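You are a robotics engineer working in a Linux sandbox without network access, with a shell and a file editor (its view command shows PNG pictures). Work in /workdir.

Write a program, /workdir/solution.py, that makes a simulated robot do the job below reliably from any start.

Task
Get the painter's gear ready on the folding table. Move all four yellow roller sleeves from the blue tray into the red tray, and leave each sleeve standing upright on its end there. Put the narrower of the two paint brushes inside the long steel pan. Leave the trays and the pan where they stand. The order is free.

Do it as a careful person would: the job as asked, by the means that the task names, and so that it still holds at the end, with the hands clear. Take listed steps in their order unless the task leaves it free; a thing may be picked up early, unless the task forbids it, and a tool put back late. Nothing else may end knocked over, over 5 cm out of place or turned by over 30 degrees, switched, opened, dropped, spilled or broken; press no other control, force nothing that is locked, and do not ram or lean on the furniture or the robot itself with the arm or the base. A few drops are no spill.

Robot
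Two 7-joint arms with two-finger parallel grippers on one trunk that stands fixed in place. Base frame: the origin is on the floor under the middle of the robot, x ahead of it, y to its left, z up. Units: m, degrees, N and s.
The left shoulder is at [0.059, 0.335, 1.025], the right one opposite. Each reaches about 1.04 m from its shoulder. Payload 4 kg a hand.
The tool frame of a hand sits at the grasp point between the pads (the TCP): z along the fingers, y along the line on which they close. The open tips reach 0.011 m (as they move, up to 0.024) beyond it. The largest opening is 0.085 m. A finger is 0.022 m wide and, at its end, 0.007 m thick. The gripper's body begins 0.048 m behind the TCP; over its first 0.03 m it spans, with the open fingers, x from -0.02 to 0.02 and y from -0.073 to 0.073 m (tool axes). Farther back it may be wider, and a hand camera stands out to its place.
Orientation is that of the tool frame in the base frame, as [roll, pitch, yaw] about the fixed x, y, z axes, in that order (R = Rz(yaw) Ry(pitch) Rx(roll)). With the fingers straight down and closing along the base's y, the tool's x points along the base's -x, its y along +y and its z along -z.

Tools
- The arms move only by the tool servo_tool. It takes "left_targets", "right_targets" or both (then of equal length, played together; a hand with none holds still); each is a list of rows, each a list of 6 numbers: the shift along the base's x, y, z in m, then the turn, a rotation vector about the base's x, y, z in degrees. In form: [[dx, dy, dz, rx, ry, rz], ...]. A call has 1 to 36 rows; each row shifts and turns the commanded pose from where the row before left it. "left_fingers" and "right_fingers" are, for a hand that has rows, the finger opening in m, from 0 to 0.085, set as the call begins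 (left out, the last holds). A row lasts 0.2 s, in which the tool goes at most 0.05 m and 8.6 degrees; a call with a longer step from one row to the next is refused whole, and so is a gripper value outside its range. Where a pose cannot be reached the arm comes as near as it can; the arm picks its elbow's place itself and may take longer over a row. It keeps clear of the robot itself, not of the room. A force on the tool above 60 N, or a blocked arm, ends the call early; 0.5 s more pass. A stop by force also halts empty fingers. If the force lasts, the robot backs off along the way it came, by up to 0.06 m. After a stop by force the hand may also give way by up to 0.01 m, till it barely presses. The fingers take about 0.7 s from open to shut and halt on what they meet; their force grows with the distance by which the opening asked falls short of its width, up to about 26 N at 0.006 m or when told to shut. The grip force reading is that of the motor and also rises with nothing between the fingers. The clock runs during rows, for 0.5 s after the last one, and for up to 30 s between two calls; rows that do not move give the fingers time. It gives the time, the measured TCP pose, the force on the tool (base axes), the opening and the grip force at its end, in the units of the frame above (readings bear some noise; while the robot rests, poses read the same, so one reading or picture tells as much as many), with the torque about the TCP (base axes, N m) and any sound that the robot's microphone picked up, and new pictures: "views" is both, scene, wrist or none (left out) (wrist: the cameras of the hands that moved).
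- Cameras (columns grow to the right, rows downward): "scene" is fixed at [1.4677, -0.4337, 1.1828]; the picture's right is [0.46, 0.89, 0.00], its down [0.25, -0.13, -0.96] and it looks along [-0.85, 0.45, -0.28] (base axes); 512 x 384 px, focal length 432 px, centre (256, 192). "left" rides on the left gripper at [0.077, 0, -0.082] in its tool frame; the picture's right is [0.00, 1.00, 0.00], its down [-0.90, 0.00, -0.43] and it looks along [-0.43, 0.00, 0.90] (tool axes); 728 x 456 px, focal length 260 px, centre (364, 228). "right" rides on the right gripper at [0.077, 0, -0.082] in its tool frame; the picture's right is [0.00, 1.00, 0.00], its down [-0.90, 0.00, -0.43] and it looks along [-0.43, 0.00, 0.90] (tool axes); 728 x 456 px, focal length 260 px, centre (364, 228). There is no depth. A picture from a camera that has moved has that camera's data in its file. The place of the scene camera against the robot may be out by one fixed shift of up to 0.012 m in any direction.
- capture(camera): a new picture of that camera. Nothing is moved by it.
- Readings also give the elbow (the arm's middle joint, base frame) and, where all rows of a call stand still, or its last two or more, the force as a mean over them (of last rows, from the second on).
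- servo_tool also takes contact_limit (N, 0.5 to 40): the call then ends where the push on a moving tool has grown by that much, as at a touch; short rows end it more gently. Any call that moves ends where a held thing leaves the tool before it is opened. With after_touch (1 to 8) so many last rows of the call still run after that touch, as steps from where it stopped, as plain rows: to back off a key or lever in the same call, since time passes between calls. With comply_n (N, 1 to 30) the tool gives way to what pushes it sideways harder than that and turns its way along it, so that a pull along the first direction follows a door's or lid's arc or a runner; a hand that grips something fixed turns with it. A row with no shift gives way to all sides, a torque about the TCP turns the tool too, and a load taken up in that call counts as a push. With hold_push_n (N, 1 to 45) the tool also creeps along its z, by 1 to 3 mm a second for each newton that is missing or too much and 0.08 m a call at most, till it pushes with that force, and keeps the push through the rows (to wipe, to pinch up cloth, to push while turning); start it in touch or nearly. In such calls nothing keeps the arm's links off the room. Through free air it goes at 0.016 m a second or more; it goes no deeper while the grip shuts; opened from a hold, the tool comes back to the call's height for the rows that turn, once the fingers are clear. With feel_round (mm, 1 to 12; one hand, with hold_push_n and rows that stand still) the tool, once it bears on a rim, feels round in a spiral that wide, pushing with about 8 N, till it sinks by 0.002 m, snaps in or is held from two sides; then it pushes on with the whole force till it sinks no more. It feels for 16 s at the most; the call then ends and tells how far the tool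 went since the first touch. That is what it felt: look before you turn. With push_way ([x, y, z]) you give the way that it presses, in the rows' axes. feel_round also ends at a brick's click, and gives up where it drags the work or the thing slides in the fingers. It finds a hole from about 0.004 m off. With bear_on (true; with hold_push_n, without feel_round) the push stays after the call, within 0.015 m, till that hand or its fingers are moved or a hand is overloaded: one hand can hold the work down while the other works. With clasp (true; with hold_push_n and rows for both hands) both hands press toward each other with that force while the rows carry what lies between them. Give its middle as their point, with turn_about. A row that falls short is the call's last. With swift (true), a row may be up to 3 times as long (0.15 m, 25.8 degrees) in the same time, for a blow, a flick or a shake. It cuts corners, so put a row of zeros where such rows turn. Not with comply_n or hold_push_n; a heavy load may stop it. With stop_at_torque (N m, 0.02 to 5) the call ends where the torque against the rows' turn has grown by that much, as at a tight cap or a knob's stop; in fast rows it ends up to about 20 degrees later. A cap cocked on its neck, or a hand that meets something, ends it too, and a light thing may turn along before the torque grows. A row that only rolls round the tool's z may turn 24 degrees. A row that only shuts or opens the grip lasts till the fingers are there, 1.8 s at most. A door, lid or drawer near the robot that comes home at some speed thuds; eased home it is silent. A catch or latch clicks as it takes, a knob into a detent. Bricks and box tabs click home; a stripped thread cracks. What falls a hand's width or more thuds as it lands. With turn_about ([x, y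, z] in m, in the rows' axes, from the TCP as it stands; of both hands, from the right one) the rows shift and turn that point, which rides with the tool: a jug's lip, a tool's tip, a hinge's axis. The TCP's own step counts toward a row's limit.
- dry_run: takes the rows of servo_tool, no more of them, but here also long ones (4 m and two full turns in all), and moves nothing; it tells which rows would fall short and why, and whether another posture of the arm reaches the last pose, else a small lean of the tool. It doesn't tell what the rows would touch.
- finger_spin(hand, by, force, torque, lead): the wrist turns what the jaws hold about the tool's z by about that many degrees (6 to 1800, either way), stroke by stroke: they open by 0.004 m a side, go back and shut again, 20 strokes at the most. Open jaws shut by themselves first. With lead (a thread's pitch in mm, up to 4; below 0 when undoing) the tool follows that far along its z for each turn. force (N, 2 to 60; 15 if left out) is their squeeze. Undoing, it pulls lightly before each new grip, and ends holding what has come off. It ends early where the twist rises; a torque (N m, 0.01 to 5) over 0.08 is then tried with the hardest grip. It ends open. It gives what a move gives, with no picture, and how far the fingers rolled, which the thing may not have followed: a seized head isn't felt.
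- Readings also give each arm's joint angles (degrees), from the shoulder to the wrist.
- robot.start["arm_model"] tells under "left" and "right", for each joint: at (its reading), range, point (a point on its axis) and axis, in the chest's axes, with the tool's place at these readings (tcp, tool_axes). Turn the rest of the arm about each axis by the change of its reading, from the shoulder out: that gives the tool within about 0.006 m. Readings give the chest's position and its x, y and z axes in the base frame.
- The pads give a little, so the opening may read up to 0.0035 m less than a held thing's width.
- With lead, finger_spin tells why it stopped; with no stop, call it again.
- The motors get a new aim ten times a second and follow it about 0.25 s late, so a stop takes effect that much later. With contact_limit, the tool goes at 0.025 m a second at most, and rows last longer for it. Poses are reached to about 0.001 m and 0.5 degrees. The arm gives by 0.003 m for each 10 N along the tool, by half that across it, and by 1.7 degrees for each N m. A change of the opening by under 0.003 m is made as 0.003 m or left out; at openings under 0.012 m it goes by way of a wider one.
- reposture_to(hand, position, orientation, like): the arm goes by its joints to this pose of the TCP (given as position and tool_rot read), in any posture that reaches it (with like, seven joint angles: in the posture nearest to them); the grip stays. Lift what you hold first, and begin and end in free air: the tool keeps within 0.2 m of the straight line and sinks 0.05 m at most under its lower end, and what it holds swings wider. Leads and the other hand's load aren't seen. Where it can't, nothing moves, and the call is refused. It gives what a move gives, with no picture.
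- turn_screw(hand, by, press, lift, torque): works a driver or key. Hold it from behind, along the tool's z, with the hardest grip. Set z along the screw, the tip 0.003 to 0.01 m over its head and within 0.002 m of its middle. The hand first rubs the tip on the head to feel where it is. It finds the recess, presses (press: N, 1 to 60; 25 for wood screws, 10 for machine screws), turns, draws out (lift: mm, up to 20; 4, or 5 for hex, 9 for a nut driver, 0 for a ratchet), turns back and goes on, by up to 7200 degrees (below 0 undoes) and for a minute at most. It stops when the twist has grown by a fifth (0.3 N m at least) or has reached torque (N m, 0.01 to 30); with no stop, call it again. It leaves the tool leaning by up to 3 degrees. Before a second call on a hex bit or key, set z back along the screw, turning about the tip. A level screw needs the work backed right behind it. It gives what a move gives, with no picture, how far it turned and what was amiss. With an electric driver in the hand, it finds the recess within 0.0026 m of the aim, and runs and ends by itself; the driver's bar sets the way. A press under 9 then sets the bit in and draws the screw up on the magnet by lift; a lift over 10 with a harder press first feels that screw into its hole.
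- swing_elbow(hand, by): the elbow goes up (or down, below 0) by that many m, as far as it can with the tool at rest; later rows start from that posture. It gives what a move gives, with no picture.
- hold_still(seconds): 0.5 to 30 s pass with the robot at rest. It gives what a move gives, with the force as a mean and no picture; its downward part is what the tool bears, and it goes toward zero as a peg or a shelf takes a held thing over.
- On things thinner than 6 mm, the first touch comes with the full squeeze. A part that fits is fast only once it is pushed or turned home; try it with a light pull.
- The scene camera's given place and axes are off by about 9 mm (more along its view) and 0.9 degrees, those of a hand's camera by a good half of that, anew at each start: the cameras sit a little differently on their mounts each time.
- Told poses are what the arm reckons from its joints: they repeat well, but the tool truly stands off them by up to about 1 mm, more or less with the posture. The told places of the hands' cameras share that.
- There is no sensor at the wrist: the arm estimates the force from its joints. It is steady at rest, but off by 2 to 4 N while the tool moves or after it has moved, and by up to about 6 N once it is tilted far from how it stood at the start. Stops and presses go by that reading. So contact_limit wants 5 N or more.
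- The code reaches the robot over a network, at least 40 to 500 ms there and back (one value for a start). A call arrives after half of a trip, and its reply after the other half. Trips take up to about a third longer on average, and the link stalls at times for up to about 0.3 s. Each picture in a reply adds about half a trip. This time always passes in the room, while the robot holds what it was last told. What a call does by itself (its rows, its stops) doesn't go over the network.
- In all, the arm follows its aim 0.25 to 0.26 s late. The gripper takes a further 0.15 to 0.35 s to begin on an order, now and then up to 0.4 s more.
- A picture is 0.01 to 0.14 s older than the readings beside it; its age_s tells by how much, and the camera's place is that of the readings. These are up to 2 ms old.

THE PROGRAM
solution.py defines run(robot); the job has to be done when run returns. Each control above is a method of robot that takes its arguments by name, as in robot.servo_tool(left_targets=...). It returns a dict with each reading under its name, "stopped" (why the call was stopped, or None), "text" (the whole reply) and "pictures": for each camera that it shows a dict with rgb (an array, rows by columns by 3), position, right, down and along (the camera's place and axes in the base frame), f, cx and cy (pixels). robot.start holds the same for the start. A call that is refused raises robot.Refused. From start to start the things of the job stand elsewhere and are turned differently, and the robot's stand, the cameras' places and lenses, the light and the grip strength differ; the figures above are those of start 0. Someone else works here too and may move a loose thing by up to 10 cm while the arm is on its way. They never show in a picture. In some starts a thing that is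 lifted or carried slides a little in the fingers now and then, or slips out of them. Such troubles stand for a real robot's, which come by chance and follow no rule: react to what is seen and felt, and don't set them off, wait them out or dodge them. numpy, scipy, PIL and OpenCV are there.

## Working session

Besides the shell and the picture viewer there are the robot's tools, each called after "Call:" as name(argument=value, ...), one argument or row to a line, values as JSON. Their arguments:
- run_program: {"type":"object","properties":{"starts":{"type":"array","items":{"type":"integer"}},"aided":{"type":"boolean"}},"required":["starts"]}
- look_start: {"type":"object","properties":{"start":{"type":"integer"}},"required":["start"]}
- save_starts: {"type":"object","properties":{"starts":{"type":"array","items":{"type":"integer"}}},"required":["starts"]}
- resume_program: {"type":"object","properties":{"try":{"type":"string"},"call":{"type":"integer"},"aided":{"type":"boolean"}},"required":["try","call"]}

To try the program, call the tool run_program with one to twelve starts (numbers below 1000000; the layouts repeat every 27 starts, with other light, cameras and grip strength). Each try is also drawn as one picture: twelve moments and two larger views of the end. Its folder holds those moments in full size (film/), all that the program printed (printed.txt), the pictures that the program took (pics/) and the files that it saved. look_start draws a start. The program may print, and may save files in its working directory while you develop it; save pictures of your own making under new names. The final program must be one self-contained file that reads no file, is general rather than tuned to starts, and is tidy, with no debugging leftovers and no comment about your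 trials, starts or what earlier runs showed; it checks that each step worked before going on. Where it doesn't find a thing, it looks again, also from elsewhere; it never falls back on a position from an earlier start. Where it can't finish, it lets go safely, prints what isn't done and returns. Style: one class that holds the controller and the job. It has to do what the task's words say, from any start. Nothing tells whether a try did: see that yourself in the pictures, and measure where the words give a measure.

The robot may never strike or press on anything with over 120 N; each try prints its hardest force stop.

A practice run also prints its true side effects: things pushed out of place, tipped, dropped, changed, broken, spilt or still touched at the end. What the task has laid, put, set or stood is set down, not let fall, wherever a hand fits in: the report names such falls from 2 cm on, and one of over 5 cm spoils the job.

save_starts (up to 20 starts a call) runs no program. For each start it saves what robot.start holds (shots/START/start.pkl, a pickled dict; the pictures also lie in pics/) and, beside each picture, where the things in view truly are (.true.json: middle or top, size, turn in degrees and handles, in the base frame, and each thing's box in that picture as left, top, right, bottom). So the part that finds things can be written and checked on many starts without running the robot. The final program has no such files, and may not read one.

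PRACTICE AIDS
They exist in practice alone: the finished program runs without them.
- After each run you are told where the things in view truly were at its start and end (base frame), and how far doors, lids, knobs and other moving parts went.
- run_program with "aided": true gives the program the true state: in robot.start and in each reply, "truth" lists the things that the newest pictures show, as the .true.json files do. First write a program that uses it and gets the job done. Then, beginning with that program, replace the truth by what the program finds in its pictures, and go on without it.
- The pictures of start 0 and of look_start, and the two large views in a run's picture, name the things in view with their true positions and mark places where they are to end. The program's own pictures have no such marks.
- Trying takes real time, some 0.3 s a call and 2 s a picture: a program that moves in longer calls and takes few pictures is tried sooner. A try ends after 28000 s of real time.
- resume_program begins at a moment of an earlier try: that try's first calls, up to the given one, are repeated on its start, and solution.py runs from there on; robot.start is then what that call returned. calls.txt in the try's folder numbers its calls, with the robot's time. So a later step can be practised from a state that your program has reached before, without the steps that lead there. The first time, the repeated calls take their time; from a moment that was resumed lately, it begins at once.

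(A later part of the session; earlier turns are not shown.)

```bash
cd /workdir && cat src/30_seeing.py src/40_planning.py
```

```text
    # ---------------------------------------------------------------- finding things

    def balance_colours(self, views):
        """Take each camera's colour cast from the grey of the room."""
        for hand in HANDS:
            pixels = np.vstack([view.rgb[::4, ::4][self.unhidden(view)[::4, ::4] > 0]
                                for view in views if view.hand == hand]).astype(float)
            low, high = pixels.min(1), pixels.max(1)
            grey = pixels[(low > 50) & (high < 240) & (high < 1.6 * low)]
            if len(grey) > 1000:
                self.gains[hand] = np.median(grey / grey.mean(1, keepdims=True), 0)

    def layer(self, view, name):
        """How much each pixel looks like one kind of thing, and how far it could show that thing."""
        if view.layers is None:
            raw = cv2.GaussianBlur(np.float32(view.rgb), (0, 0), 1.0)
            colours = raw / np.float32(self.gains[view.hand])
            light = colours.mean(2) + 20
            r, g, b = cv2.split(colours / light[..., None])
            tint = cv2.dilate(np.ptp([r, g, b], axis=0), np.ones((5, 5)))
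            # Overexposure hides the red of wood first, then the green of yellow, and at last all colour.
            clipped, burnt, white = (np.clip((raw[..., :last].min(2) - 232) / 20, 0, 1) for last in (1, 2, 3))
            yellow = np.clip((g - b - 1.5 * abs(r - g) * (1 - burnt)) / 0.09, 0, 1) * np.clip(light / 80 - 0.8, 0, 1)
            brown = np.minimum(r - g + 0.08 * clipped * (g - b > 0.13), 1.5 * (g - b))
            view.layers = {kind: np.float32(np.clip(values, 0, 1)) for kind, values in dict(
                red=(r - g) / 0.3 - 0.8,
                blue=(b - r) / 0.3 - 0.8,
                yellow=yellow + 0.7 * white,
                pale=yellow + burnt,
                wood=np.clip(brown / 0.09 - 0.2, 0, 1) * np.minimum(2 - (r - g) / 0.25, 1),
                steel=np.log(light) / 6,
                edge=np.minimum(np.hypot(*np.gradient(np.log(light))) / 0.06, 1) * np.minimum(2 - tint / 0.12, 1),
                dark=1.3 - light / 200,
                seen=self.unhidden(view)).items()}
        seen = view.layers["seen"]
        if name in ("red", "blue", "edge"):
            seen = seen * (cv2.dilate(view.layers["yellow"], np.ones((3, 3))) < 0.8)
        return view.layers[name], seen

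    def sample(self, view, name, pixels):
        pixels = np.float32(np.clip(pixels, -9, 9999))
        return [cv2.remap(image, pixels, None, cv2.INTER_LINEAR) for image in self.layer(view, name)]

    def plan(self, views, name, pose, radius):
        """A layer as it lies in the xy plane of a pose; the views from straight above count most.

        Steel has no colour, so its plan holds edges: complex numbers with twice the angle of their normals.
        """
        steps = CELL * np.arange(-int(radius / CELL), int(radius / CELL) + 1)
        points = to_base(pose, np.dstack(np.broadcast_arrays(steps, steps[:, None], 0.0)))
        total, weights = 0, 1e-3
        for view in views:
            values, seen = self.sample(view, name, self.project(view, points))
            if name == "steel":
                slope = np.gradient(values, axis=1) + 1j * np.gradient(values, axis=0)
                values, seen = slope ** 2 / (abs(slope) ** 2 + 0.007 ** 2), cv2.erode(np.floor(seen), None)
            weight = seen * unit(view.pose[:3, 3] - points)[..., 2] ** 6
            total, weights = total + weight * values, weights + weight
        return total / weights, points

    @staticmethod
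    def stencil(pattern, yaw):
        """A filter that gives the mean of a plan inside a pattern less the mean beside it."""
        radius = int(max(np.linalg.norm(outline, axis=1).max() for outline, _ in pattern) / CELL) + 1
        fine = np.zeros((6 * radius + 3,) * 2, np.float32)
        for outline, value in pattern:
            corners = 3 * (outline @ turn(yaw * UP)[:2, :2].T / CELL + radius) + 1
            cv2.fillPoly(fine, [np.int32(np.round(corners))], value)
        fine /= np.where(fine > 0, np.sum(fine > 0), np.sum(fine < 0)) + 1
        return 9 * cv2.resize(fine, (2 * radius + 1,) * 2, interpolation=cv2.INTER_AREA)

    def match(self, plan, shape, yaw):
        """How well a shape that is turned by this angle shows at each place of a plan."""
        plan = np.float32(np.real(plan * np.exp(-2j * np.radians(yaw))) if np.iscomplexobj(plan) else plan)
        return np.min([cv2.filter2D(plan, -1, self.stencil(pattern, yaw), borderType=cv2.BORDER_CONSTANT)
                       for pattern in shape.patterns], 0)

    def search(self, views, shape, heights):
        """The level poses at these heights over the table where a shape's patterns show: (score, pose)."""
        found = []
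        for height in heights:
            plan, points = self.plan(views, shape.layer, pose_of((0.85, 0, self.table + height)), 0.75)
            scores = np.array([self.match(plan, shape, yaw) for yaw in shape.yaws])
            best = scores.max(0)
            for row, column in np.argwhere((best == cv2.dilate(best, np.ones((13, 13)))) & (best > shape.least)):
                yaw, spot = shape.yaws[np.argmax(scores[:, row, column])], points[row, column]
                if cv2.pointPolygonTest(self.table_outline, tuple(spot[:2]), True) > -0.03:
                    found.append((best[row, column], pose_of(spot, turn(yaw * UP))))
        return sorted(found, key=lambda entry: -entry[0])

    def edges(self, view, shape, pose, reach):
        """Pair a shape's outline in a view with the strongest edges within reach of it.

        Gives the visible points in the shape's frame, their outward normals in the picture,
        the edges' pixels, and which of the points have an edge at all.
        """
        points, normals, hulls = [], [], []
        for corners in shape.parts:
            pixels = self.project(view, to_base(pose, corners))
            hull = cv2.convexHull(np.float32(pixels), returnPoints=False).ravel()
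            hulls.append(np.float32(pixels[hull]))
            for a, b in zip(hull, np.roll(hull, -1)):
                count = int(np.linalg.norm(corners[b] - corners[a]) / 0.005) + 1
                points += list(corners[a] + (np.arange(count)[:, None] + 0.5) / count * (corners[b] - corners[a]))
                normals += [unit(pixels[b] - pixels[a])[::-1] * (1, -1)] * count
        points, normals = np.reshape(points, (-1, 3)), np.reshape(normals, (-1, 2))
        span = int(reach * view.f / max(gap(view.pose, pose)[0], 0.1)) + 4
        offsets = np.arange(-span, span + 1)
        pixels = self.project(view, to_base(pose, points))
        values, seen = self.sample(view, shape.outline, pixels[:, None] + offsets[:, None] * normals[:, None])
        drops = (values[:, :-4] - values[:, 4:] + values[:, 1:-3] - values[:, 3:-1]) / 2
        drops *= np.minimum(seen[:, :-4], seen[:, 4:]) > 0.99
        best = np.argmax(drops * (1 - 0.6 * (offsets[2:-2] / span) ** 2), 1)
        weights = np.maximum(drops, 0) ** 2 * (abs(np.arange(drops.shape[1]) - best[:, None]) <= 2)
        targets = pixels + normals * (weights @ offsets[2:-2] / (weights.sum(1) + 1e-9))[:, None]
        seam = [any(cv2.pointPolygonTest(hull, tuple(beside), False) > 0 for hull in hulls)
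                for beside in pixels + normals]
        visible = (seen[:, span - 3:span + 4].min(1) > 0.99) & np.logical_not(seam)
        return points[visible], normals[visible], targets[visible], drops.max(1)[visible] > 0.2

    def fit(self, views, shape, pose, give=None):
        """Bring a shape's outline onto the edges in the views; the thing found, with the share that fits."""
        views = sorted(views, key=lambda view: -unit(view.pose[:3, 3] - pose[:3, 3])[2])[:4]
        slacks = [1 + 0.001 * view.f / gap(view.pose, pose)[0] for view in views]
        give = shape.give if give is None else give

        def placed(values):
            return pose @ pose_of((values * give)[:3], turn((values * give)[3:]))

        def misses(values):
            moved = placed(values)
            return np.concatenate([
                np.sum((self.project(view, to_base(moved, points)) - targets) * normals, 1)[sharp] / slack
                for view, slack, (points, normals, targets, sharp) in zip(views, slacks, pairs)])

        values = np.zeros(6)
        for reach, tolerance in ((0.02, 4), (0.012, 3), (0.006, 2), (0.003, 1), (0.003, 1)):
            pairs = [self.edges(view, shape, placed(values), reach) for view in views]
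            values = least_squares(lambda v: np.r_[misses(v), v], values, loss="cauchy", f_scale=tolerance,
                                   max_nfev=12).x
        visible = sum(len(points) for points, *_ in pairs)
        return Record(shape=shape, pose=placed(values), visible=visible,
                      share=np.sum(abs(misses(values)) < 1.5) / (visible + 3))

    def find(self, views, shape, heights, tries, adapt=None):
        """The distinct things of a shape in the views, the clearest first."""
        fits = []
        for score, pose in self.search(views, shape, heights)[:tries]:
            thing = self.fit(views, shape, pose)
            fits.append((score, adapt(views, thing) if adapt else thing))
        things = []
        for _, thing in sorted(fits, key=lambda entry: -entry[0] * entry[1].share):
            if thing.share > 0.55 and all(gap(thing.pose, other.pose)[0] > 0.04 for other in things):
                things.append(thing)
        return things

    def find_container(self, views, layer, size):
        return next(iter(self.find(views, container_shape(layer, size), [size.height], 3)), None)

    def find_sleeves(self, views):
        sleeves = self.find(views, STANDING, [FLOOR + SLEEVE_LENGTH], 8)
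        if len(sleeves) < SLEEVE_COUNT:
            rest = [self.without(view, sleeves) for view in views]
            sleeves += self.find(rest, FALLEN, (0.03, 0.06, 0.09), 8)
        return sleeves[:SLEEVE_COUNT]

    def without(self, view, standing):
        """A copy of a view in which these standing sleeves count as hidden."""
        seen = self.layer(view, "yellow")[1].copy()
        body = solid(*((circle(SLEEVE_RADIUS + 0.004), z) for z in (0, -SLEEVE_LENGTH)))
        for sleeve in standing:
            pixels = np.clip(self.project(view, to_base(sleeve.pose, body)), -4000, 4000)
            cv2.fillConvexPoly(seen, cv2.convexHull(np.int32(pixels)), 0)
        return Record(**{**vars(view), "layers": {**view.layers, "seen": seen}})

    def measure_brush(self, views, brush):
        """Fit a brush again with the width that its bristles show, and level if it lies on the table."""
        plan, _ = self.plan(views, "wood", brush.pose @ pose_of((np.mean([FERRULE[1], BRUSH_END]), 0, 0.005)), 0.07)
        profile = plan[:, abs(np.arange(len(plan)) - len(plan) // 2) < 0.02 / CELL].mean(1)
        width = CELL * np.sum(np.clip(5 * profile / (profile.max() + 1e-6) - 2, 0, 1))
        brush = self.fit(views, brush_shape(max(width, 0.02)), brush.pose)
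        if to_base(brush.pose, [(-BRUSH_END, 0, 0), (BRUSH_END, 0, 0)])[:, 2].max() > self.table + 0.022:
            return brush
        level = pose_of((*brush.pose[:2, 3], self.table + BRUSH_THICKNESS / 2), turn(bearing(brush.pose[:, 0]) * UP))
        return self.fit(views, brush.shape, level, LEVEL)

    def find_brushes(self, views):
        """The narrow and the wide brush, told apart by their bristles; None for one that doesn't show."""
        divide = np.mean(BRUSH_WIDTHS)
        brushes = self.find(views, brush_shape(divide), (0.008, 0.045, 0.085), 8, self.measure_brush)[:2]
        brushes.sort(key=lambda brush: brush.shape.width)
        narrow = brushes.pop(0) if brushes and brushes[0].shape.width < divide else None
        wide = brushes[-1] if brushes else None
        if wide and not narrow:
            upright = self.find(views, brush_shape(BRUSH_WIDTHS[0], on_edge=True), (0.025, 0.04), 4)
            narrow = next((brush for brush in upright if gap(brush.pose, wide.pose)[0] > 0.04), None)
        return narrow, wide
    # ---------------------------------------------------------------- choosing grips and ways

    def room(self, poses, balls, but=None):
        """How near balls that are carried through these poses come to the table and the things."""
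        points = np.vstack([to_base(pose, balls[:, :3]) for pose in poses])
        things = (self.red, self.blue, self.pan, self.brush, self.wide_brush, *self.sleeves)
        distances = [thing.shape.distance(to_local(thing.pose, points))
                     for thing in things if thing and thing is not but]
        return np.min(np.min([points[:, 2] - self.table, *distances], 0) - np.tile(balls[:, 3], len(poses)))

    def room_between(self, start, end, balls, but=None):
        distance, angle = gap(start, end)
        return self.room(between(start, end, np.linspace(0, 1, int(distance / 0.012 + angle / 4) + 2)), balls, but)

    def wrist(self, hand, pose):
        """Where the wrist is from its shoulder at a tool pose."""
        return pose[:3, 3] - WRIST_BACK * pose[:3, 2] - self.shoulder[hand]

    def strain(self, hand, pose):
        """How awkward a tool pose is for an arm; infinite beyond its reach."""
        reach, twist, tilt = np.linalg.norm(self.wrist(hand, pose)), abs(twist_of(pose)), tilt_of(pose)
        if not 0.3 < reach < WRIST_REACH or twist > 140 or tilt > 68:
            return np.inf
        return twist / 150 + tilt / 200 + 2 * max(reach - 0.68, 0) - 0.5 * HANDS[hand] * pose[1, 3]

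    def raised(self, hand, pose, height):
        """A tool pose lifted to a height, and drawn in as far as the arm's reach asks."""
        pose = shifted(pose, max(height - pose[2, 3], 0) * UP)
        wrist = self.wrist(hand, pose)
        spare = np.sqrt(max((WRIST_REACH - 0.005) ** 2 - wrist[2] ** 2, 0)) / np.linalg.norm(wrist[:2])
        return shifted(pose, min(spare - 1, 0) * wrist * (1, 1, 0))

    def route(self, hand, start, goal, lowest, balls, but=None):
        """Waypoints up, across and down that keep these balls clear, as low as may be; or None."""
        for height in (lowest, self.high - 0.03, self.high + 0.1):
            up, over = (self.raised(hand, pose, max(height, lowest)) for pose in (start, goal))
            if self.room_between(up, over, balls, but) > 0.015:
                return [up, over, goal]
        return None

    def sleeve_grips(self, sleeve):
        """Grips across a sleeve, near an end that is to be its top.

        A grip has the tool's `pose`, which is approached from the shift `back`; the `frame` of the thing as
        gripped, and `balls` that fill it in that frame; how far to `lift` it, and to `press` on past its rest;
        and the openings to come with (`open`), to ask for (`squeeze`), to expect (`held`) and to `release` it.
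        """
        end = pose_of((SLEEVE_LENGTH / 2, 0, 0), turn((0, 90, 0)))
        frames = [sleeve.pose] if sleeve.shape is STANDING else [
            sleeve.pose @ pose_of(np.zeros(3), turn(yaw * UP)) @ end for yaw in (0, 180)]
        depths = np.linspace(SLEEVE_RADIUS, SLEEVE_LENGTH - SLEEVE_RADIUS, 12)
        balls = np.array([(0, 0, -depth, SLEEVE_RADIUS) for depth in depths]
                         + [(x, y, 0.006 - SLEEVE_LENGTH, 0.006) for x, y in circle(SLEEVE_RADIUS - 0.006)])
        tilts = (12, 20, 28, 36, 44, 52, 60, -28, -44, -60)
        for frame, depth, twist, tilt in product(frames, (0.031, 0.05), range(0, 360, 15), tilts):
            rotation = attitude(twist, tilt)
            pose = frame @ pose_of(-depth * UP - 0.005 * rotation[:, 2], rotation)
            if abs(pose[2, 1]) < 0.3:
                yield Record(pose=pose, back=0.085 * UP, frame=frame, balls=balls, lift=0.11, press=0.01,
                             open=WIDE_OPEN, squeeze=0.031, held=0.033, release=0.066,
                             cost=abs(tilt_of(pose) - 30) / 80 + 10 * depth + 3 * abs(pose[2, 1]))

    def brush_grips(self, brush, ferrule_too=False):
        """Grips across a brush's handle or ferrule, with the fingertips just clear of what it lies on."""
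        radius, half_sizes = BRUSH_THICKNESS / 2, brush.shape.half_sizes
        balls = np.array([(x, *side * (half_sizes(x)[1:] - radius), radius)
                          for x in np.linspace(-1, 1, 24) * (BRUSH_END - radius) for side in (-1, 0, 1)])
        spots = [HANDLE[1][0], -0.015] + [np.mean(FERRULE)] * ferrule_too
        for x, clear, twist, tilt, skew in product(spots, (0.0025, 0.0065), (0, 180), range(0, 68, 2),
                                                   (0, -15, 15, -30, 30)):
            held = round(2 * half_sizes(x)[1] - 0.002, 3)
            poses = [pose_of((x, 0, clear - radius), attitude(twist + extra, tilt))
                     @ pose_of((FINGER_HALF_WIDTH, 0, -fingertip(held))) for extra in (skew, 0)]
            pose = brush.pose @ poses[0]
            # A skewed grip turns the brush into line with the fingers as they shut.
            yield Record(pose=pose, back=-0.1 * pose[:3, 2], frame=pose @ np.linalg.inv(poses[1]), balls=balls,
                         lift=0.11, press=0, open=min(held + 0.024 + abs(skew) / 2000, WIDE_OPEN), squeeze=0,
                         held=held, release=held + 0.009,
                         cost=tilt / 100 + 100 * clear + abs(skew) / 12 + 15 * min(abs(x - spots[0]), 0.02))

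    def rests_in_tray(self, grip):
        """Poses for a gripped sleeve in the red tray, with their costs; the far slots are filled first."""
        source = (self.blue or grip.thing).pose
        for slot, spin in product(SLOTS, range(0, 360, 15)):
            top = to_base(self.red.pose, (*slot, FLOOR + SLEEVE_LENGTH - TRAY.height))
            frame = pose_of(top, turn(spin * UP))
            yield 8 * gap(frame, grip.frame)[0] - 14 * gap(frame, source)[0], frame

    def rests_in_pan(self, grip):
        """Poses for a gripped brush along the pan, with the bristles at its floor; best nearly level."""
        lying = FLOOR - PAN.height + grip.thing.shape.half_sizes(BRUSH_END)[2]
        for yaw, pitch, rise in product((0, 180), range(0, 20, 2), (0.001, 0.004)):
            middle = rise + BRUSH_END * np.sin(np.radians(pitch))
            rest = pose_of((0, 0, lying + middle), turn(yaw * UP) @ turn((0, pitch, 0)))
            yield 30 * (middle + rise), self.pan.pose @ rest

    def rests_nearer(self, grip):
        """Poses on the table, nearer to the shoulder, for a brush that can't be laid in the pan from where it is."""
        inward = bearing(self.shoulder[grip.hand] - grip.frame[:3, 3])
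        yaw = bearing(grip.frame[:, 0])
        askew = (inward - yaw + 90) % 180 - 90
        height = self.table + grip.thing.shape.half_sizes(BRUSH_END)[2] + 0.001
        for distance, aside, share in product((0.05, 0.08, 0.11, 0.14), (0, -20, 20, -40, 40), (0, 0.5, 1)):
            spot = grip.frame[:3, 3] + turn((inward + aside) * UP)[:, 0] * distance
            yield (10 * abs(distance - 0.11) + abs(aside) / 100 + (1 - share) * abs(askew) / 30,
                   pose_of((*spot[:2], height), turn((yaw + share * askew) * UP)))

    def deliveries(self, grip, start):
        """Clear ways from `start` to where the gripped thing may be let go, with their costs, the best first."""
        hold = np.linalg.inv(grip.pose) @ grip.frame
        hand = hand_balls(grip.release)
        laden = np.r_[hand, np.c_[to_base(hold, grip.balls[:, :3]), grip.balls[:, 3]]]
        goals = [(cost, frame @ np.linalg.inv(hold)) for cost, frame in grip.rests(grip)]
        goals = [(cost + self.strain(grip.hand, goal) + gap(grip.pose, goal)[1] / 300, goal) for cost, goal in goals
                 if abs(twist_of(goal) - twist_of(grip.pose)) < 165]
        for cost, goal in sorted(goals, key=lambda entry: entry[0]):
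            descent = shifted(goal, grip.lift * UP), shifted(goal, 0.012 * UP)
            if (cost < np.inf and self.room([goal], hand, grip.thing) > 0.005
                    and self.room_between(*descent, laden, grip.thing) > 0.006):
                lowest = max(grip.pose[2, 3], goal[2, 3]) + grip.lift
                way = self.route(grip.hand, start, goal, lowest, laden, grip.thing)
                if way:
                    yield cost, way

    def options(self, hand, thing, grips, rests):
        """The grips with which a hand can take a thing to a rest: (cost, grip, way), the easiest first."""
        fitting = []
        for grip in grips:
            cost = grip.cost + self.strain(hand, grip.pose)
            room = self.room([grip.pose], hand_balls(grip.open)) if cost < np.inf else 0
            if room > 0.002:
                lift = (self.raised(hand, grip.pose, grip.pose[2, 3] + grip.lift) - grip.pose)[:3, 3]
                lifted = [shifted(grip.frame, share * lift) for share in (0.3, 0.5, 0.7)]
                cost -= 25 * min(room, 0.012) + 40 * min(self.room(lifted, grip.balls, thing), 0.008)
                fitting.append((cost, Record(**vars(grip), hand=hand, thing=thing, rests=rests)))
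        for cost, grip in sorted(fitting, key=lambda entry: entry[0])[:150]:
            ends = shifted(grip.pose, grip.back), shifted(grip.pose, 0.2 * UP)
            if min(self.room_between(grip.pose, end, hand_balls(grip.open)) for end in ends) > 0.002:
                for more, way in islice(self.deliveries(grip, grip.pose), 1):
                    yield cost + more, grip, way

    def choose(self, thing, grips, rests):
        """The best grip that one of the arms can really follow through, with its approach; or None."""
        grips = list(grips)
        options = merge(*(self.options(hand, thing, grips, rests) for hand in HANDS), key=lambda entry: entry[0])
        for _, grip, way in islice(options, 25):
            hand = grip.hand
            self.park(*(other for other in HANDS if other != hand))
            grip.approach = self.route(hand, self.aim[hand], shifted(grip.pose, grip.back), 0, hand_balls(grip.open))
            if grip.approach and self.reachable(hand, [*grip.approach, grip.pose, *way]):
                return grip
        return None
```

```bash
cd /workdir && cat src/50_handling.py src/60_survey.py src/99_run.py
```

```text
    # ---------------------------------------------------------------- picking up and setting down

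    def go(self, hand, *waypoints, **options):
        """A move that has to arrive; like every failed step, one that doesn't raises a setback."""
        stopped = self.move(hand, *waypoints, **options)
        if stopped:
            raise RuntimeError(f"the {hand} arm didn't get there: {stopped}")

    def go_both(self, goals, **options):
        stopped = self.move_both(goals, **options)
        if stopped:
            raise RuntimeError(f"the arms didn't get there: {stopped}")

    def rise(self, *hands):
        for hand in hands:
            if self.aim[hand][2, 3] < self.high - 0.04:
                self.move(hand, self.raised(hand, self.aim[hand], self.high))

    def park(self, *hands):
        goals = {hand: pose_of((0.5, HANDS[hand] * 0.58, self.high), attitude(0, 15)) for hand in hands}
        if any(gap(self.aim[hand], goal)[0] > 0.02 for hand, goal in goals.items()):
            self.rise(*hands)
            self.go_both(goals)

    def holding(self, hand):
        return self.opening(hand) > 0.008 and self.state[hand + "_grip_force"] > 3

    def check_hold(self, grip):
        self.servo({grip.hand: [self.aim[grip.hand]] * 3})
        if not self.holding(grip.hand):
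            raise RuntimeError(f"the {grip.hand} hand lost what it held")

    def carry(self, grip, waypoints, step=0.025):
        """Move with a load; a stop that leaves the load in the hand and nothing in its way is passed over."""
        for goal in waypoints:
            for _ in range(4):
                distance, angle = gap(self.aim[grip.hand], goal)
                stopped = (distance > 0.001 or angle > 0.5) and self.move(grip.hand, goal, step=step)
                if stopped or not self.holding(grip.hand):
                    self.check_hold(grip)
                if not stopped or "held thing" not in stopped:
                    break
            if stopped:
                raise RuntimeError(f"the {grip.hand} arm didn't get there: {stopped}")

    def aim_at(self, grip):
        """Look at the thing from close by and move the grip with it; returns how far that is."""
        thing = grip.thing
        seen = self.fit([self.snap(grip.hand)], thing.shape, thing.pose, np.minimum(thing.shape.give, LEVEL))
        change = seen.pose @ np.linalg.inv(thing.pose)
        distance, angle = gap(grip.pose, change @ grip.pose)
        if seen.share < 0.5 or distance > 0.012 or angle > 6:
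            raise RuntimeError("the thing to be picked up isn't where it was")
        thing.pose, grip.pose, grip.frame = seen.pose, change @ grip.pose, change @ grip.frame
        return distance

    def pick_up(self, grip):
        """Come down on a thing, looking at it twice on the way, and take hold of it."""
        hand = grip.hand
        self.go(hand, *grip.approach, fingers=grip.open)
        self.aim_at(grip)
        self.go(hand, shifted(grip.pose, 0.6 * grip.back), step=0.025)
        if self.feel(hand, grip.pose, 10):
            raise RuntimeError(f"the {hand} hand touched something on its way down")
        if self.aim_at(grip) > 0.003:
            self.go(hand, grip.pose, step=0.005)
        self.set_fingers(hand, grip.squeeze, rows=7)
        if not self.holding(hand) or abs(self.opening(hand) - grip.held) > 0.009:
            self.set_fingers(hand, grip.open)
            raise RuntimeError(f"the {hand} hand didn't get a proper hold")
        self.load = grip

    def look_at_container(self, hand, container):
        """Follow a container that has been moved, as far as the hand's camera shows it."""
        view = self.snap(hand)
        seen = self.fit([view], container.shape, container.pose)
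        if seen.visible > 30:
            if seen.share < 0.5:
                seen = self.find_container([view], container.shape.layer, container.shape.size)
            if seen is None:
                raise RuntimeError("the container isn't where it was")
            container.pose = seen.pose

    def bring(self, grip, container):
        """Carry the load over its rest, looking at the container there; the tool pose to let go at."""
        hand = grip.hand
        for _ in range(4):
            ways = islice(self.deliveries(grip, self.aim[hand]), 10)
            way = next((way for _, way in ways if self.reachable(hand, way)), None)
            if way is None:
                break
            arrived = gap(self.aim[hand], way[1])[0] < 0.012
            self.carry(grip, way[:2])
            if arrived or container is None:
                return way[2]
            self.look_at_container(hand, container)
        raise RuntimeError("there is no clear way to set the load down")

    def set_down(self, grip, rest):
        """Lower the load till it bears or is at its rest, let go and draw the hand up; the load's pose."""
        hand, bottom = grip.hand, shifted(rest, -grip.press * UP)
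        self.carry(grip, [shifted(rest, 0.035 * UP)], step=0.02)
        for _ in range(2):
            if not self.feel(hand, bottom) or self.aim[hand][2, 3] < rest[2, 3] + 0.005:
                break
        self.check_hold(grip)
        if self.aim[hand][2, 3] > rest[2, 3] + 0.025:
            raise RuntimeError("something is in the way under the load")
        self.release(grip)
        return rest @ np.linalg.inv(grip.pose) @ grip.frame

    def release(self, grip):
        hand = grip.hand
        self.set_fingers(hand, grip.release, rows=7)
        self.load = None
        self.go(hand, shifted(self.aim[hand], 0.1 * UP), step=0.02)

    def let_go_safely(self):
        """After a setback, put a load back where it came from, or else down where it is."""
        grip = self.load
        if grip and self.holding(grip.hand):
            grip.rests = lambda _: [(rise, shifted(grip.frame, rise * UP)) for rise in (0, 0.003, 0.006)]
            with suppress(*self.setbacks):
                self.set_down(grip, self.bring(grip, None))
        if self.load and self.holding(grip.hand):
            here = self.aim[grip.hand]
            self.feel(grip.hand, shifted(here, (self.table - here[2, 3]) * UP))
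            self.release(grip)
        self.load = None
        self.rise(*HANDS)
    # ---------------------------------------------------------------- the job

    def first_views(self):
        """Turn the cameras to the far side of the hands, taking pictures from changing angles."""
        self.go_both({hand: self.raised(hand, self.aim[hand], self.high) for hand in HANDS})
        wound = {hand: np.sign(arm["at"][6] * arm["axis"][6][2]) for hand, arm in self.state["arm_model"].items()}
        views = []
        for x, y, twist, tilt in ((0.48, 0.30, 115, 12), (0.54, 0.30, 55, 25), (0.56, 0.38, 0, 48),
                                  (0.62, 0.42, -45, 22), (0.72, 0.27, 0, 38)):
            self.go_both({hand: pose_of((x, side * y, self.high), attitude(wound[hand] * twist, tilt, 0))
                          for hand, side in HANDS.items()})
            views += [self.snap(hand) for hand in HANDS]
        return views

    def row_of_views(self, x, tilt, sideways):
        """Four pictures from above, along a line across the table."""
        views = []
        for middle in (sideways, -sideways):
            self.go_both({hand: pose_of((x, middle + 0.28 * side, self.high), attitude(0, tilt))
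                          for hand, side in HANDS.items()}, left_fingers=WIDE_OPEN, right_fingers=WIDE_OPEN)
            views += [self.snap(hand) for hand in HANDS]
        for hand in HANDS:
            self.unwind(hand)
        return views

    def set_up_cameras(self):
        views = self.first_views()
        for row in (*SURVEY_ROWS, None):
            if self.calibrate(views):
                self.balance_colours(views)
                self.high = self.table + 0.38
                return
            if row:
                views += self.row_of_views(*row)
        raise RuntimeError("the pictures show too little to calibrate the cameras")

    def survey(self):
        """Find everything afresh, from further places as long as something is missing."""
        views = self.row_of_views(*SURVEY_ROWS[0])
        for row in SURVEY_ROWS[1:]:
            views += self.row_of_views(*row)
            self.red, self.blue = (self.find_container(views, colour, TRAY) for colour in ("red", "blue"))
            self.pan = self.find_container(views, "steel", PAN)
            self.sleeves = self.find_sleeves(views)
            self.brush, self.wide_brush = self.find_brushes(views)
            others = self.red, self.blue, self.pan, self.brush, self.wide_brush
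            if all(others) and len(self.sleeves) == SLEEVE_COUNT:
                return

    @staticmethod
    def inside(thing, container):
        """Whether a thing lies within a container's rim, and under it unless it is a standing sleeve."""
        if not (thing and container):
            return False
        corners = to_local(container.pose, to_base(thing.pose, np.vstack(thing.shape.parts)))
        return (np.all(abs(corners[:, :2]) < container.shape.size.rim)
                and (thing.shape is STANDING or np.all(corners[:, 2] < 0)))

    def is_stood(self, sleeve):
        """Whether a sleeve stands in the red tray where a hand set it down."""
        return (sleeve.shape is STANDING and self.inside(sleeve, self.red)
                and any(np.linalg.norm(to_local(self.red.pose, sleeve.pose[:3, 3]) - spot) < 0.015
                        or gap(sleeve.pose, pose)[0] < 0.015 for spot, pose in self.stood_at))

    def undone(self):
        missing = SLEEVE_COUNT - sum(map(self.is_stood, self.sleeves))
        notes = [f"{missing} of the roller sleeves not stood in the red tray"] if missing else []
        return notes + ([] if self.inside(self.brush, self.pan) else ["the narrow brush not inside the steel pan"])

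    def stand_next_sleeve(self):
        """Stand one more sleeve in the red tray, the nearest first; False if none is left that can be."""
        waiting = [sleeve for sleeve in self.sleeves if self.red and not self.is_stood(sleeve)]
        waiting.sort(key=lambda sleeve: np.linalg.norm((sleeve.pose - self.red.pose)[:2, 3]))
        grips = (self.choose(sleeve, self.sleeve_grips(sleeve), self.rests_in_tray) for sleeve in waiting)
        grip = next(filter(None, grips), None)
        if grip is None:
            return False
        self.pick_up(grip)
        top = self.set_down(grip, self.bring(grip, self.red))
        top = pose_of((*top[:2, 3], self.table + FLOOR + SLEEVE_LENGTH))
        self.stood_at.append((to_local(self.red.pose, top[:3, 3]), top))
        seen = self.fit([self.snap(grip.hand)], STANDING, top)
        if seen.share < 0.5 or not self.is_stood(seen):
            raise RuntimeError("the sleeve doesn't show where it was set down")
        vars(grip.thing).update(vars(seen))
        return True

    def lay_brush(self):
        """Lay the narrow brush in the pan, or first nearer on the table; False if there is nothing to do."""
        brush = self.brush
        if not (brush and self.pan) or self.inside(brush, self.pan):
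            return False
        container, grip = self.pan, self.choose(brush, self.brush_grips(brush), self.rests_in_pan)
        if grip is None:
            container, grip = None, self.choose(brush, self.brush_grips(brush, ferrule_too=True), self.rests_nearer)
        if grip is None:
            return False
        self.pick_up(grip)
        self.set_down(grip, self.bring(grip, container))
        return True

    def work(self):
        """Do what can be done after one survey; whether anything was moved."""
        moved = False
        while self.stand_next_sleeve():
            moved = True
        return self.lay_brush() or moved

    def run(self):
        """Look and work in turns, till a fresh look shows the job done or nothing more can be done."""
        idle = 0
        for rounds_left in reversed(range(ROUNDS)):
            try:
                self.let_go_safely()
                if self.table is None:
                    self.set_up_cameras()
                self.survey()
                if not self.undone() or not rounds_left or idle == 2:
                    break
                idle = 0 if self.work() else idle + 1
            except self.setbacks as setback:
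                print("Looking again:", setback)
        try:
            self.let_go_safely()
            self.park(*HANDS)
        except self.setbacks as setback:
            print("The hands aren't parked:", setback)
        notes = self.undone()
        print("Not done: " + "; ".join(notes) if notes else "Done.")


def run(robot):
    PainterJob(robot).run()
```

```bash
cd /workdir && ls runs | tail -30 && ls runs/018_start305 runs/019* && cat dev/hook.py dev/plain.py && cat dev/lg.sh
```

```text
014_start214
014_start215
014_start216
014_start217
014_start218
015_start221
015_start222
015_start223
015_start224
015_start225
015_start226
016_start228
016_start231
016_start232
017_start233
017_start255
018_start301
018_start302
018_start303
018_start304
018_start305
018_start306
018_start307
018_start308
018_start309
018_start310
018_start311
018_start312
019_start305
019_start309
runs/018_start305:
calls.txt
film
film.png
pics
printed.txt
solution.py

runs/019_start305:
calls.txt
film
film.png
log.txt
pics
printed.txt
solution.py
views.pkl

runs/019_start309:
calls.txt
film
film.png
log.txt
pics
printed.txt
solution.py
views.pkl

# ---- dev harness
import pickle, builtins, time
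_lf=open('log.txt','w')
def log(*a): builtins.print(*a,file=_lf,flush=True)
def D(f): return 'None' if f is None else f"{f.share:.2f} {np.round(f.pose[:3,3],3).tolist()} y{bearing(f.pose[:,0]):.0f} p{np.degrees(np.arcsin(f.pose[2,0])):.0f}"+(f" w{f.shape.width:.3f}" if hasattr(f.shape,'width') else '')
def P(T): return f"{np.round(T[:3,3],3).tolist()} tw{twist_of(T):.0f} ti{tilt_of(T):.0f}"
class Dev(PainterJob):
    def __init__(s,robot):
        s.views=[]; s.truth=[]; s.tag='first'
        cap=robot.capture
        def capture(**k):
            r=cap(**k); s.truth=r.get('truth') or []; return r
        robot.capture=capture
        super().__init__(robot)
    def snap(s,hand):
        v=super().snap(hand); s.views.append(dict(vars(v),truth=s.truth,tag=s.tag,clock=s.state['clock'])); return v
    def servo(s,tracks,**o):
        r=super().servo(tracks,**o)
        for h in tracks:
            if len(tracks)==2 and not r: continue
            T=s.tool(h); log(f"  {s.state['clock']:.1f} {h[0]} n{len(tracks[h])} {np.round(T[:3,3],4).tolist()} tw{twist_of(T):.0f} ti{tilt_of(T):.0f} err{1000*gap(T,tracks[h][-1])[0]:.1f} o{s.opening(h)} g{s.state[h+'_grip_force']} F{s.state[h+'_wrist_force']} j{[round(a) for a in s.state[h+'_joint angles']]}",list(o.values()) or '',(r or '')[:70])
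        extra=[l for l in s.state['text'].split('\n') if not l.startswith(('left_','right_','chest','clock','stopped','truth')) and 'joints allow' not in l]
        if extra: log('   TEXT',str(extra)[:300])
        return r
    def survey(s):
        s.tag='survey'; t=time.process_time(); super().survey(); s.tag='work'
        log('SURVEY %.1fs'%(time.process_time()-t),s.state['clock'],'red',D(s.red),'blue',D(s.blue),'pan',D(s.pan),'\n   brush',D(s.brush),'wide',D(s.wide_brush),'\n   sleeves',' | '.join(D(x) for x in s.sleeves))
    def fit(s,views,shape,pose,give=None):
        f=super().fit(views,shape,pose,give)
        if len(views)==1:
            log('   FIT',len(s.views)-1,shape.layer,D(f),'n',f.visible,'shift',np.round((f.pose-pose)[:3,3]*1000,1).tolist())
            n={'yellow':'roller sleeve','pale':'roller sleeve','wood':'sash brush'}.get(shape.layer) or 'sash brush'*(shape.layer=='steel') or 'roller sleeve'
            T=s.true(n)
            if T: t=min(T,key=lambda t:np.linalg.norm(np.array(t['centre'])-s.tool(views[0].hand)[:3,3]+[0,0,0.09*(n[0]=='r')])); log('      true',t['centre'],t['yaw'],t['tilt'])
        return f
    def choose(s,thing,grips,rests):
        t=time.process_time(); g=super().choose(thing,grips,rests); log('CHOOSE %.1fs'%(time.process_time()-t),D(thing),rests.__name__,g and (g.hand,P(g.pose),g.open)); return g
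    def reachable(s,hand,w):
        r=super().reachable(hand,w)
        if not r: log('   UNREACHABLE',hand,[P(x) for x in w],s.robot.dry_run(**{hand+'_targets':s.rows_through([s.aim[hand],*w])})['text'][:400])
        return r
    def unwind(s,hand):
        a=s.state[hand+'_joint angles']; super().unwind(hand); b=s.state[hand+'_joint angles']
        if a!=b: log('UNWIND',hand,a,b,s.state['clock'],s.state['text'][:200])
    def let_go_safely(s): log('SETBACK',s.state['clock']); super().let_go_safely()
    def save(s):
        pickle.dump(dict(views=s.views,start={k:v for k,v in s.robot.start.items() if k!='pictures'},mount=s.mount,table=s.table,outline=s.table_outline),open('views.pkl','wb'))
    def true(s,name): return [t for t in s.truth if t['name']==name and 'centre' in t]
def run(robot):
    j=Dev(robot)
    try: j.run()
    finally: j.save(); log('END',j.state['clock'],j.table,{h:m.round(2).tolist() for h,m in j.mount.items()})
#!/bin/bash
# brief log: dev/lg.sh RUN  (events only)
for d in /workdir/runs/$1*; do echo "== $d"; grep -E 'TROUBLE|rests_in_pan|rests_nearer|SURVEY|SETBACK|UNREACH|UNWIND|TEXT|END|^   brush|None|held thing|fell short' $d/log.txt | cut -c1-${2:-200}; done
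```

View /workdir/runs/018_start305/film.png

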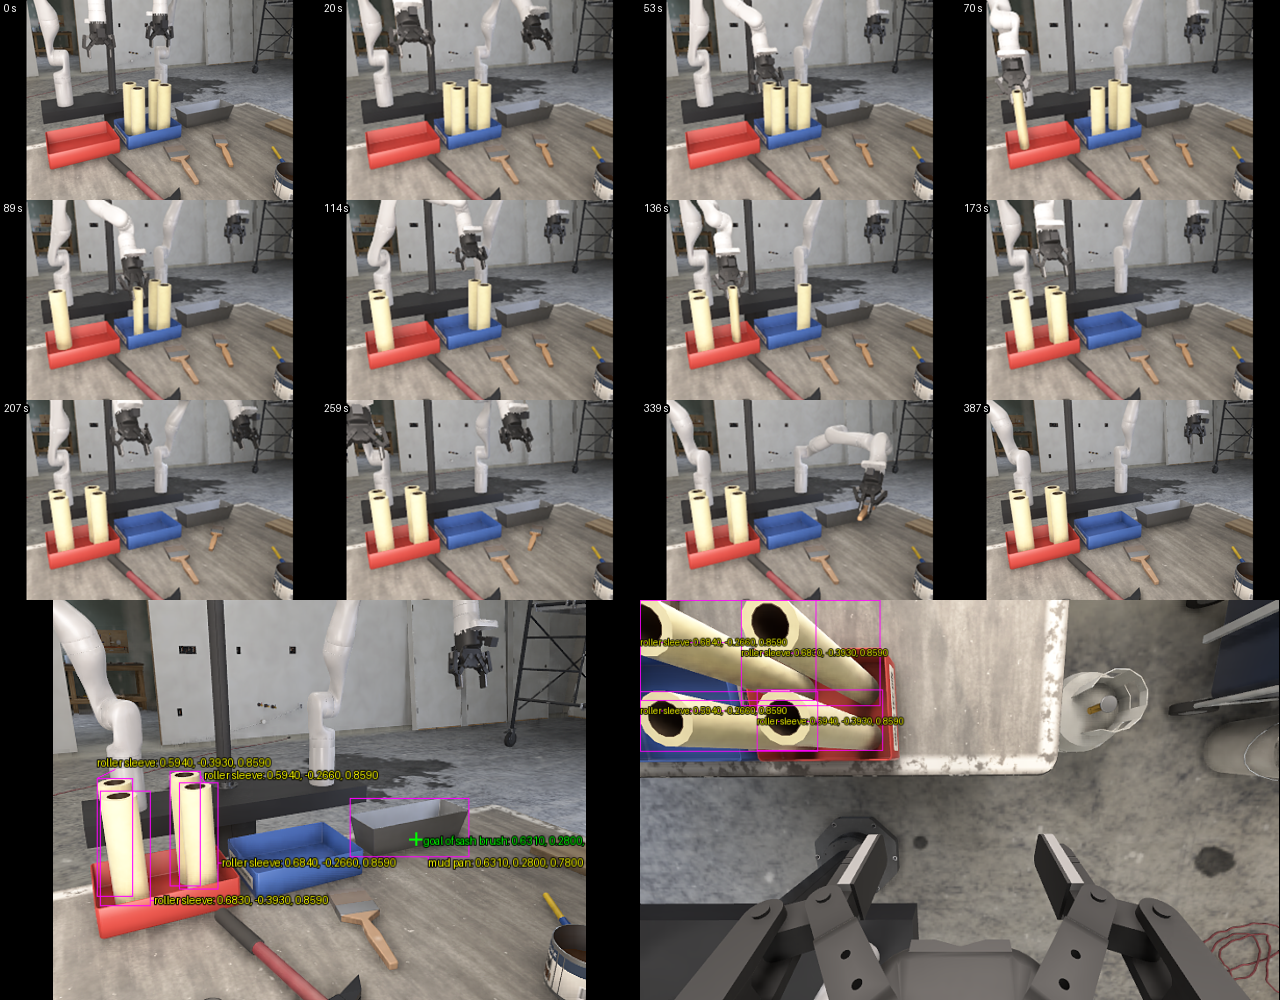

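```bash
cd /workdir && grep -n -E "CHOOSE|SETBACK|TEXT|held|\[0.031\]|true|FIT" runs/019_start309/log.txt | cut -c1-220 | head -90
```

```text
1:SETBACK 0.0
7:CHOOSE 0.4s 0.96 [0.645, -0.159, 0.974] y0 p0 rests_in_tray ('right', '[0.643, -0.159, 0.947] tw0 ti28', 0.085)
9:   FIT 18 pale 0.89 [0.645, -0.159, 0.974] y0 p0 n 24 shift [-0.3, -0.1, 0.0]
10:      true [0.645, -0.16, 0.859] 0.0 0
13:   FIT 19 pale 0.89 [0.645, -0.159, 0.974] y0 p0 n 24 shift [0.1, -0.3, 0.0]
14:      true [0.645, -0.16, 0.859] 0.0 0
15:  55.8 r n7 [0.6427, -0.1581, 0.9498] tw0 ti28 err3.0 o0.0331 g11.2 F[1.6, -1.1, 5.0] j[0, 34, -34, 93, 48, 41, -57] [0.031] 
18:   FIT 20 red 0.84 [0.69, -0.379, 0.8] y90 p0 n 133 shift [0.3, 0.2, 0.0]
19:      true [0.646, -0.443, 0.967] 0.0 1
25:   FIT 21 pale 0.89 [0.644, -0.442, 0.974] y0 p0 n 24 shift [0.1, -0.1, 0.0]
26:      true [0.644, -0.443, 0.859] 0.0 0
27:CHOOSE 0.3s 0.97 [0.735, -0.159, 0.974] y0 p0 rests_in_tray ('right', '[0.733, -0.159, 0.947] tw0 ti28', 0.085)
29:   FIT 22 pale 0.89 [0.735, -0.159, 0.974] y0 p0 n 24 shift [-0.1, 0.1, 0.0]
30:      true [0.735, -0.16, 0.859] 0.0 0
33:   FIT 23 pale 0.89 [0.735, -0.159, 0.974] y0 p0 n 24 shift [-0.0, -0.1, 0.0]
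34:      true [0.735, -0.16, 0.859] 0.0 0
35:  87.6 r n7 [0.7324, -0.1587, 0.9484] tw-0 ti28 err1.4 o0.0283 g28.6 F[0.4, -1.8, 4.9] j[2, 43, -31, 74, 44, 47, -46] [0.031] 
37:  91.9 r n19 [0.7324, -0.1875, 1.0579] tw0 ti28 err255.3 o0.0308 g0.1 F[1.3, 0.0, -1.0] j[-3, 38, -37, 63, 37, 61, -34]  stopped in row 4 (right hand): the held thing left the tool; the comma
39:SETBACK 93.2
45:CHOOSE 0.3s 0.97 [0.732, -0.166, 0.974] y0 p0 rests_in_tray ('right', '[0.73, -0.166, 0.947] tw0 ti28', 0.085)
47:   FIT 32 pale 0.89 [0.732, -0.166, 0.974] y0 p0 n 24 shift [-0.1, 0.0, 0.0]
48:      true [0.732, -0.166, 0.859] -1.0 0
51:   FIT 33 pale 0.89 [0.732, -0.166, 0.974] y0 p0 n 24 shift [-0.1, -0.2, 0.0]
52:      true [0.732, -0.166, 0.859] -1.0 0
53:  131.1 r n7 [0.7304, -0.1659, 0.9473] tw-0 ti28 err0.6 o0.0368 g7.6 F[0.7, -1.0, 0.3] j[-2, 44, -38, 75, 50, 49, -49] [0.031] 
56:   FIT 34 red 0.92 [0.69, -0.378, 0.8] y90 p0 n 88 shift [0.7, 0.9, 0.0]
57:      true [0.734, -0.443, 0.918] -1.0 1
58:  141.8 r n7 [0.7329, -0.4425, 0.9873] tw0 ti29 err5.3 o0.0313 g0.1 F[1.8, -1.4, 2.5] j[-36, 44, -48, 74, 39, 48, -15]  stopped in row 7 (right hand): the held thing left the tool; the comma
60:SETBACK 143.1
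66:CHOOSE 0.2s 0.97 [0.733, -0.442, 0.974] y0 p0 rests_in_tray ('right', '[0.731, -0.442, 0.947] tw0 ti28', 0.085)
68:   FIT 43 pale 0.89 [0.734, -0.442, 0.974] y0 p0 n 24 shift [0.3, 0.4, 0.0]
69:      true [0.734, -0.443, 0.859] -1.0 0
72:   FIT 44 pale 0.89 [0.733, -0.442, 0.974] y0 p0 n 24 shift [-0.1, -0.1, 0.0]
73:      true [0.734, -0.443, 0.859] -1.0 0
74:  182.2 r n7 [0.7316, -0.4429, 0.9503] tw0 ti28 err3.4 o0.0331 g11.6 F[1.6, -0.6, 4.0] j[-37, 46, -48, 77, 44, 44, -18] [0.031] 
77:   FIT 45 red 0.84 [0.69, -0.378, 0.8] y90 p0 n 91 shift [0.3, 1.5, 0.0]
78:      true [0.735, -0.445, 0.965] 0.0 0
85:   FIT 46 pale 0.89 [0.734, -0.442, 0.974] y0 p0 n 24 shift [0.1, -0.4, 0.0]
86:      true [0.734, -0.443, 0.859] 0.0 0
87:CHOOSE 0.5s 0.95 [0.646, -0.039, 0.974] y0 p0 rests_in_tray ('right', '[0.643, -0.039, 0.947] tw0 ti28', 0.085)
89:   FIT 47 pale 0.89 [0.645, -0.039, 0.974] y0 p0 n 24 shift [-0.5, -0.0, 0.0]
90:      true [0.645, -0.04, 0.859] 0.0 0
93:   FIT 48 pale 0.89 [0.645, -0.039, 0.974] y0 p0 n 24 shift [-0.3, -0.2, 0.0]
94:      true [0.645, -0.04, 0.859] 0.0 0
95:  212.6 r n7 [0.6423, -0.0391, 0.9502] tw-0 ti28 err3.2 o0.0331 g11.2 F[0.7, -1.6, 4.5] j[12, 42, -39, 81, 56, 54, -69] [0.031] 
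98:   FIT 49 red 0.73 [0.689, -0.378, 0.8] y89 p0 n 100 shift [-0.6, -0.2, 0.0]
99:      true [0.646, -0.314, 0.966] 0.0 1
105:   FIT 50 pale 0.89 [0.644, -0.313, 0.974] y0 p0 n 24 shift [-0.5, 0.7, 0.0]
106:      true [0.645, -0.314, 0.859] 0.0 0
107:CHOOSE 2.5s 0.96 [0.736, -0.039, 0.974] y0 p0 rests_in_tray ('right', '[0.734, -0.039, 0.947] tw0 ti28', 0.085)
109:   FIT 51 pale 0.89 [0.735, -0.039, 0.974] y0 p0 n 24 shift [-1.0, -0.4, 0.0]
110:      true [0.735, -0.04, 0.859] 0.0 0
113:   FIT 52 pale 0.89 [0.735, -0.039, 0.974] y0 p0 n 24 shift [-0.1, 0.0, 0.0]
114:      true [0.735, -0.04, 0.859] 0.0 0
115:  246.6 r n7 [0.7318, -0.0399, 0.9474] tw0 ti28 err1.2 o0.0375 g6.5 F[0.8, -0.1, -1.3] j[13, 51, -38, 61, 53, 58, -56] [0.031] 
118:   FIT 53 red 0.78 [0.689, -0.378, 0.8] y90 p0 n 65 shift [0.4, -0.2, 0.0]
119:      true [0.737, -0.316, 0.968] 0.0 0
125:   FIT 54 pale 0.89 [0.736, -0.315, 0.974] y0 p0 n 24 shift [1.0, -0.4, 0.0]
126:      true [0.736, -0.316, 0.859] 0.0 0
129:CHOOSE 0.4s 0.89 [0.95, 0.116, 0.747] y150 p0 w0.052 rests_in_pan ('left', '[0.975, 0.101, 0.766] tw-30 ti50', np.float64(0.047))
131:   FIT 55 wood 0.92 [0.952, 0.115, 0.747] y150 p0 w0.052 n 120 shift [2.1, -0.7, 0.0]
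132:      true [0.948, 0.115, 0.748] 150.0 0
135:   FIT 56 wood 0.90 [0.951, 0.115, 0.747] y150 p0 w0.052 n 64 shift [-0.4, -0.5, 0.0]
136:      true [0.948, 0.115, 0.748] 150.0 0
140:   FIT 57 steel 0.48 [0.689, 0.235, 0.82] y88 p0 n 22 shift [7.4, 1.9, 0.0]
141:      true [0.68, 0.235, 0.904] 90.0 18
147:SETBACK 304.7
152:SETBACK 320.7
```

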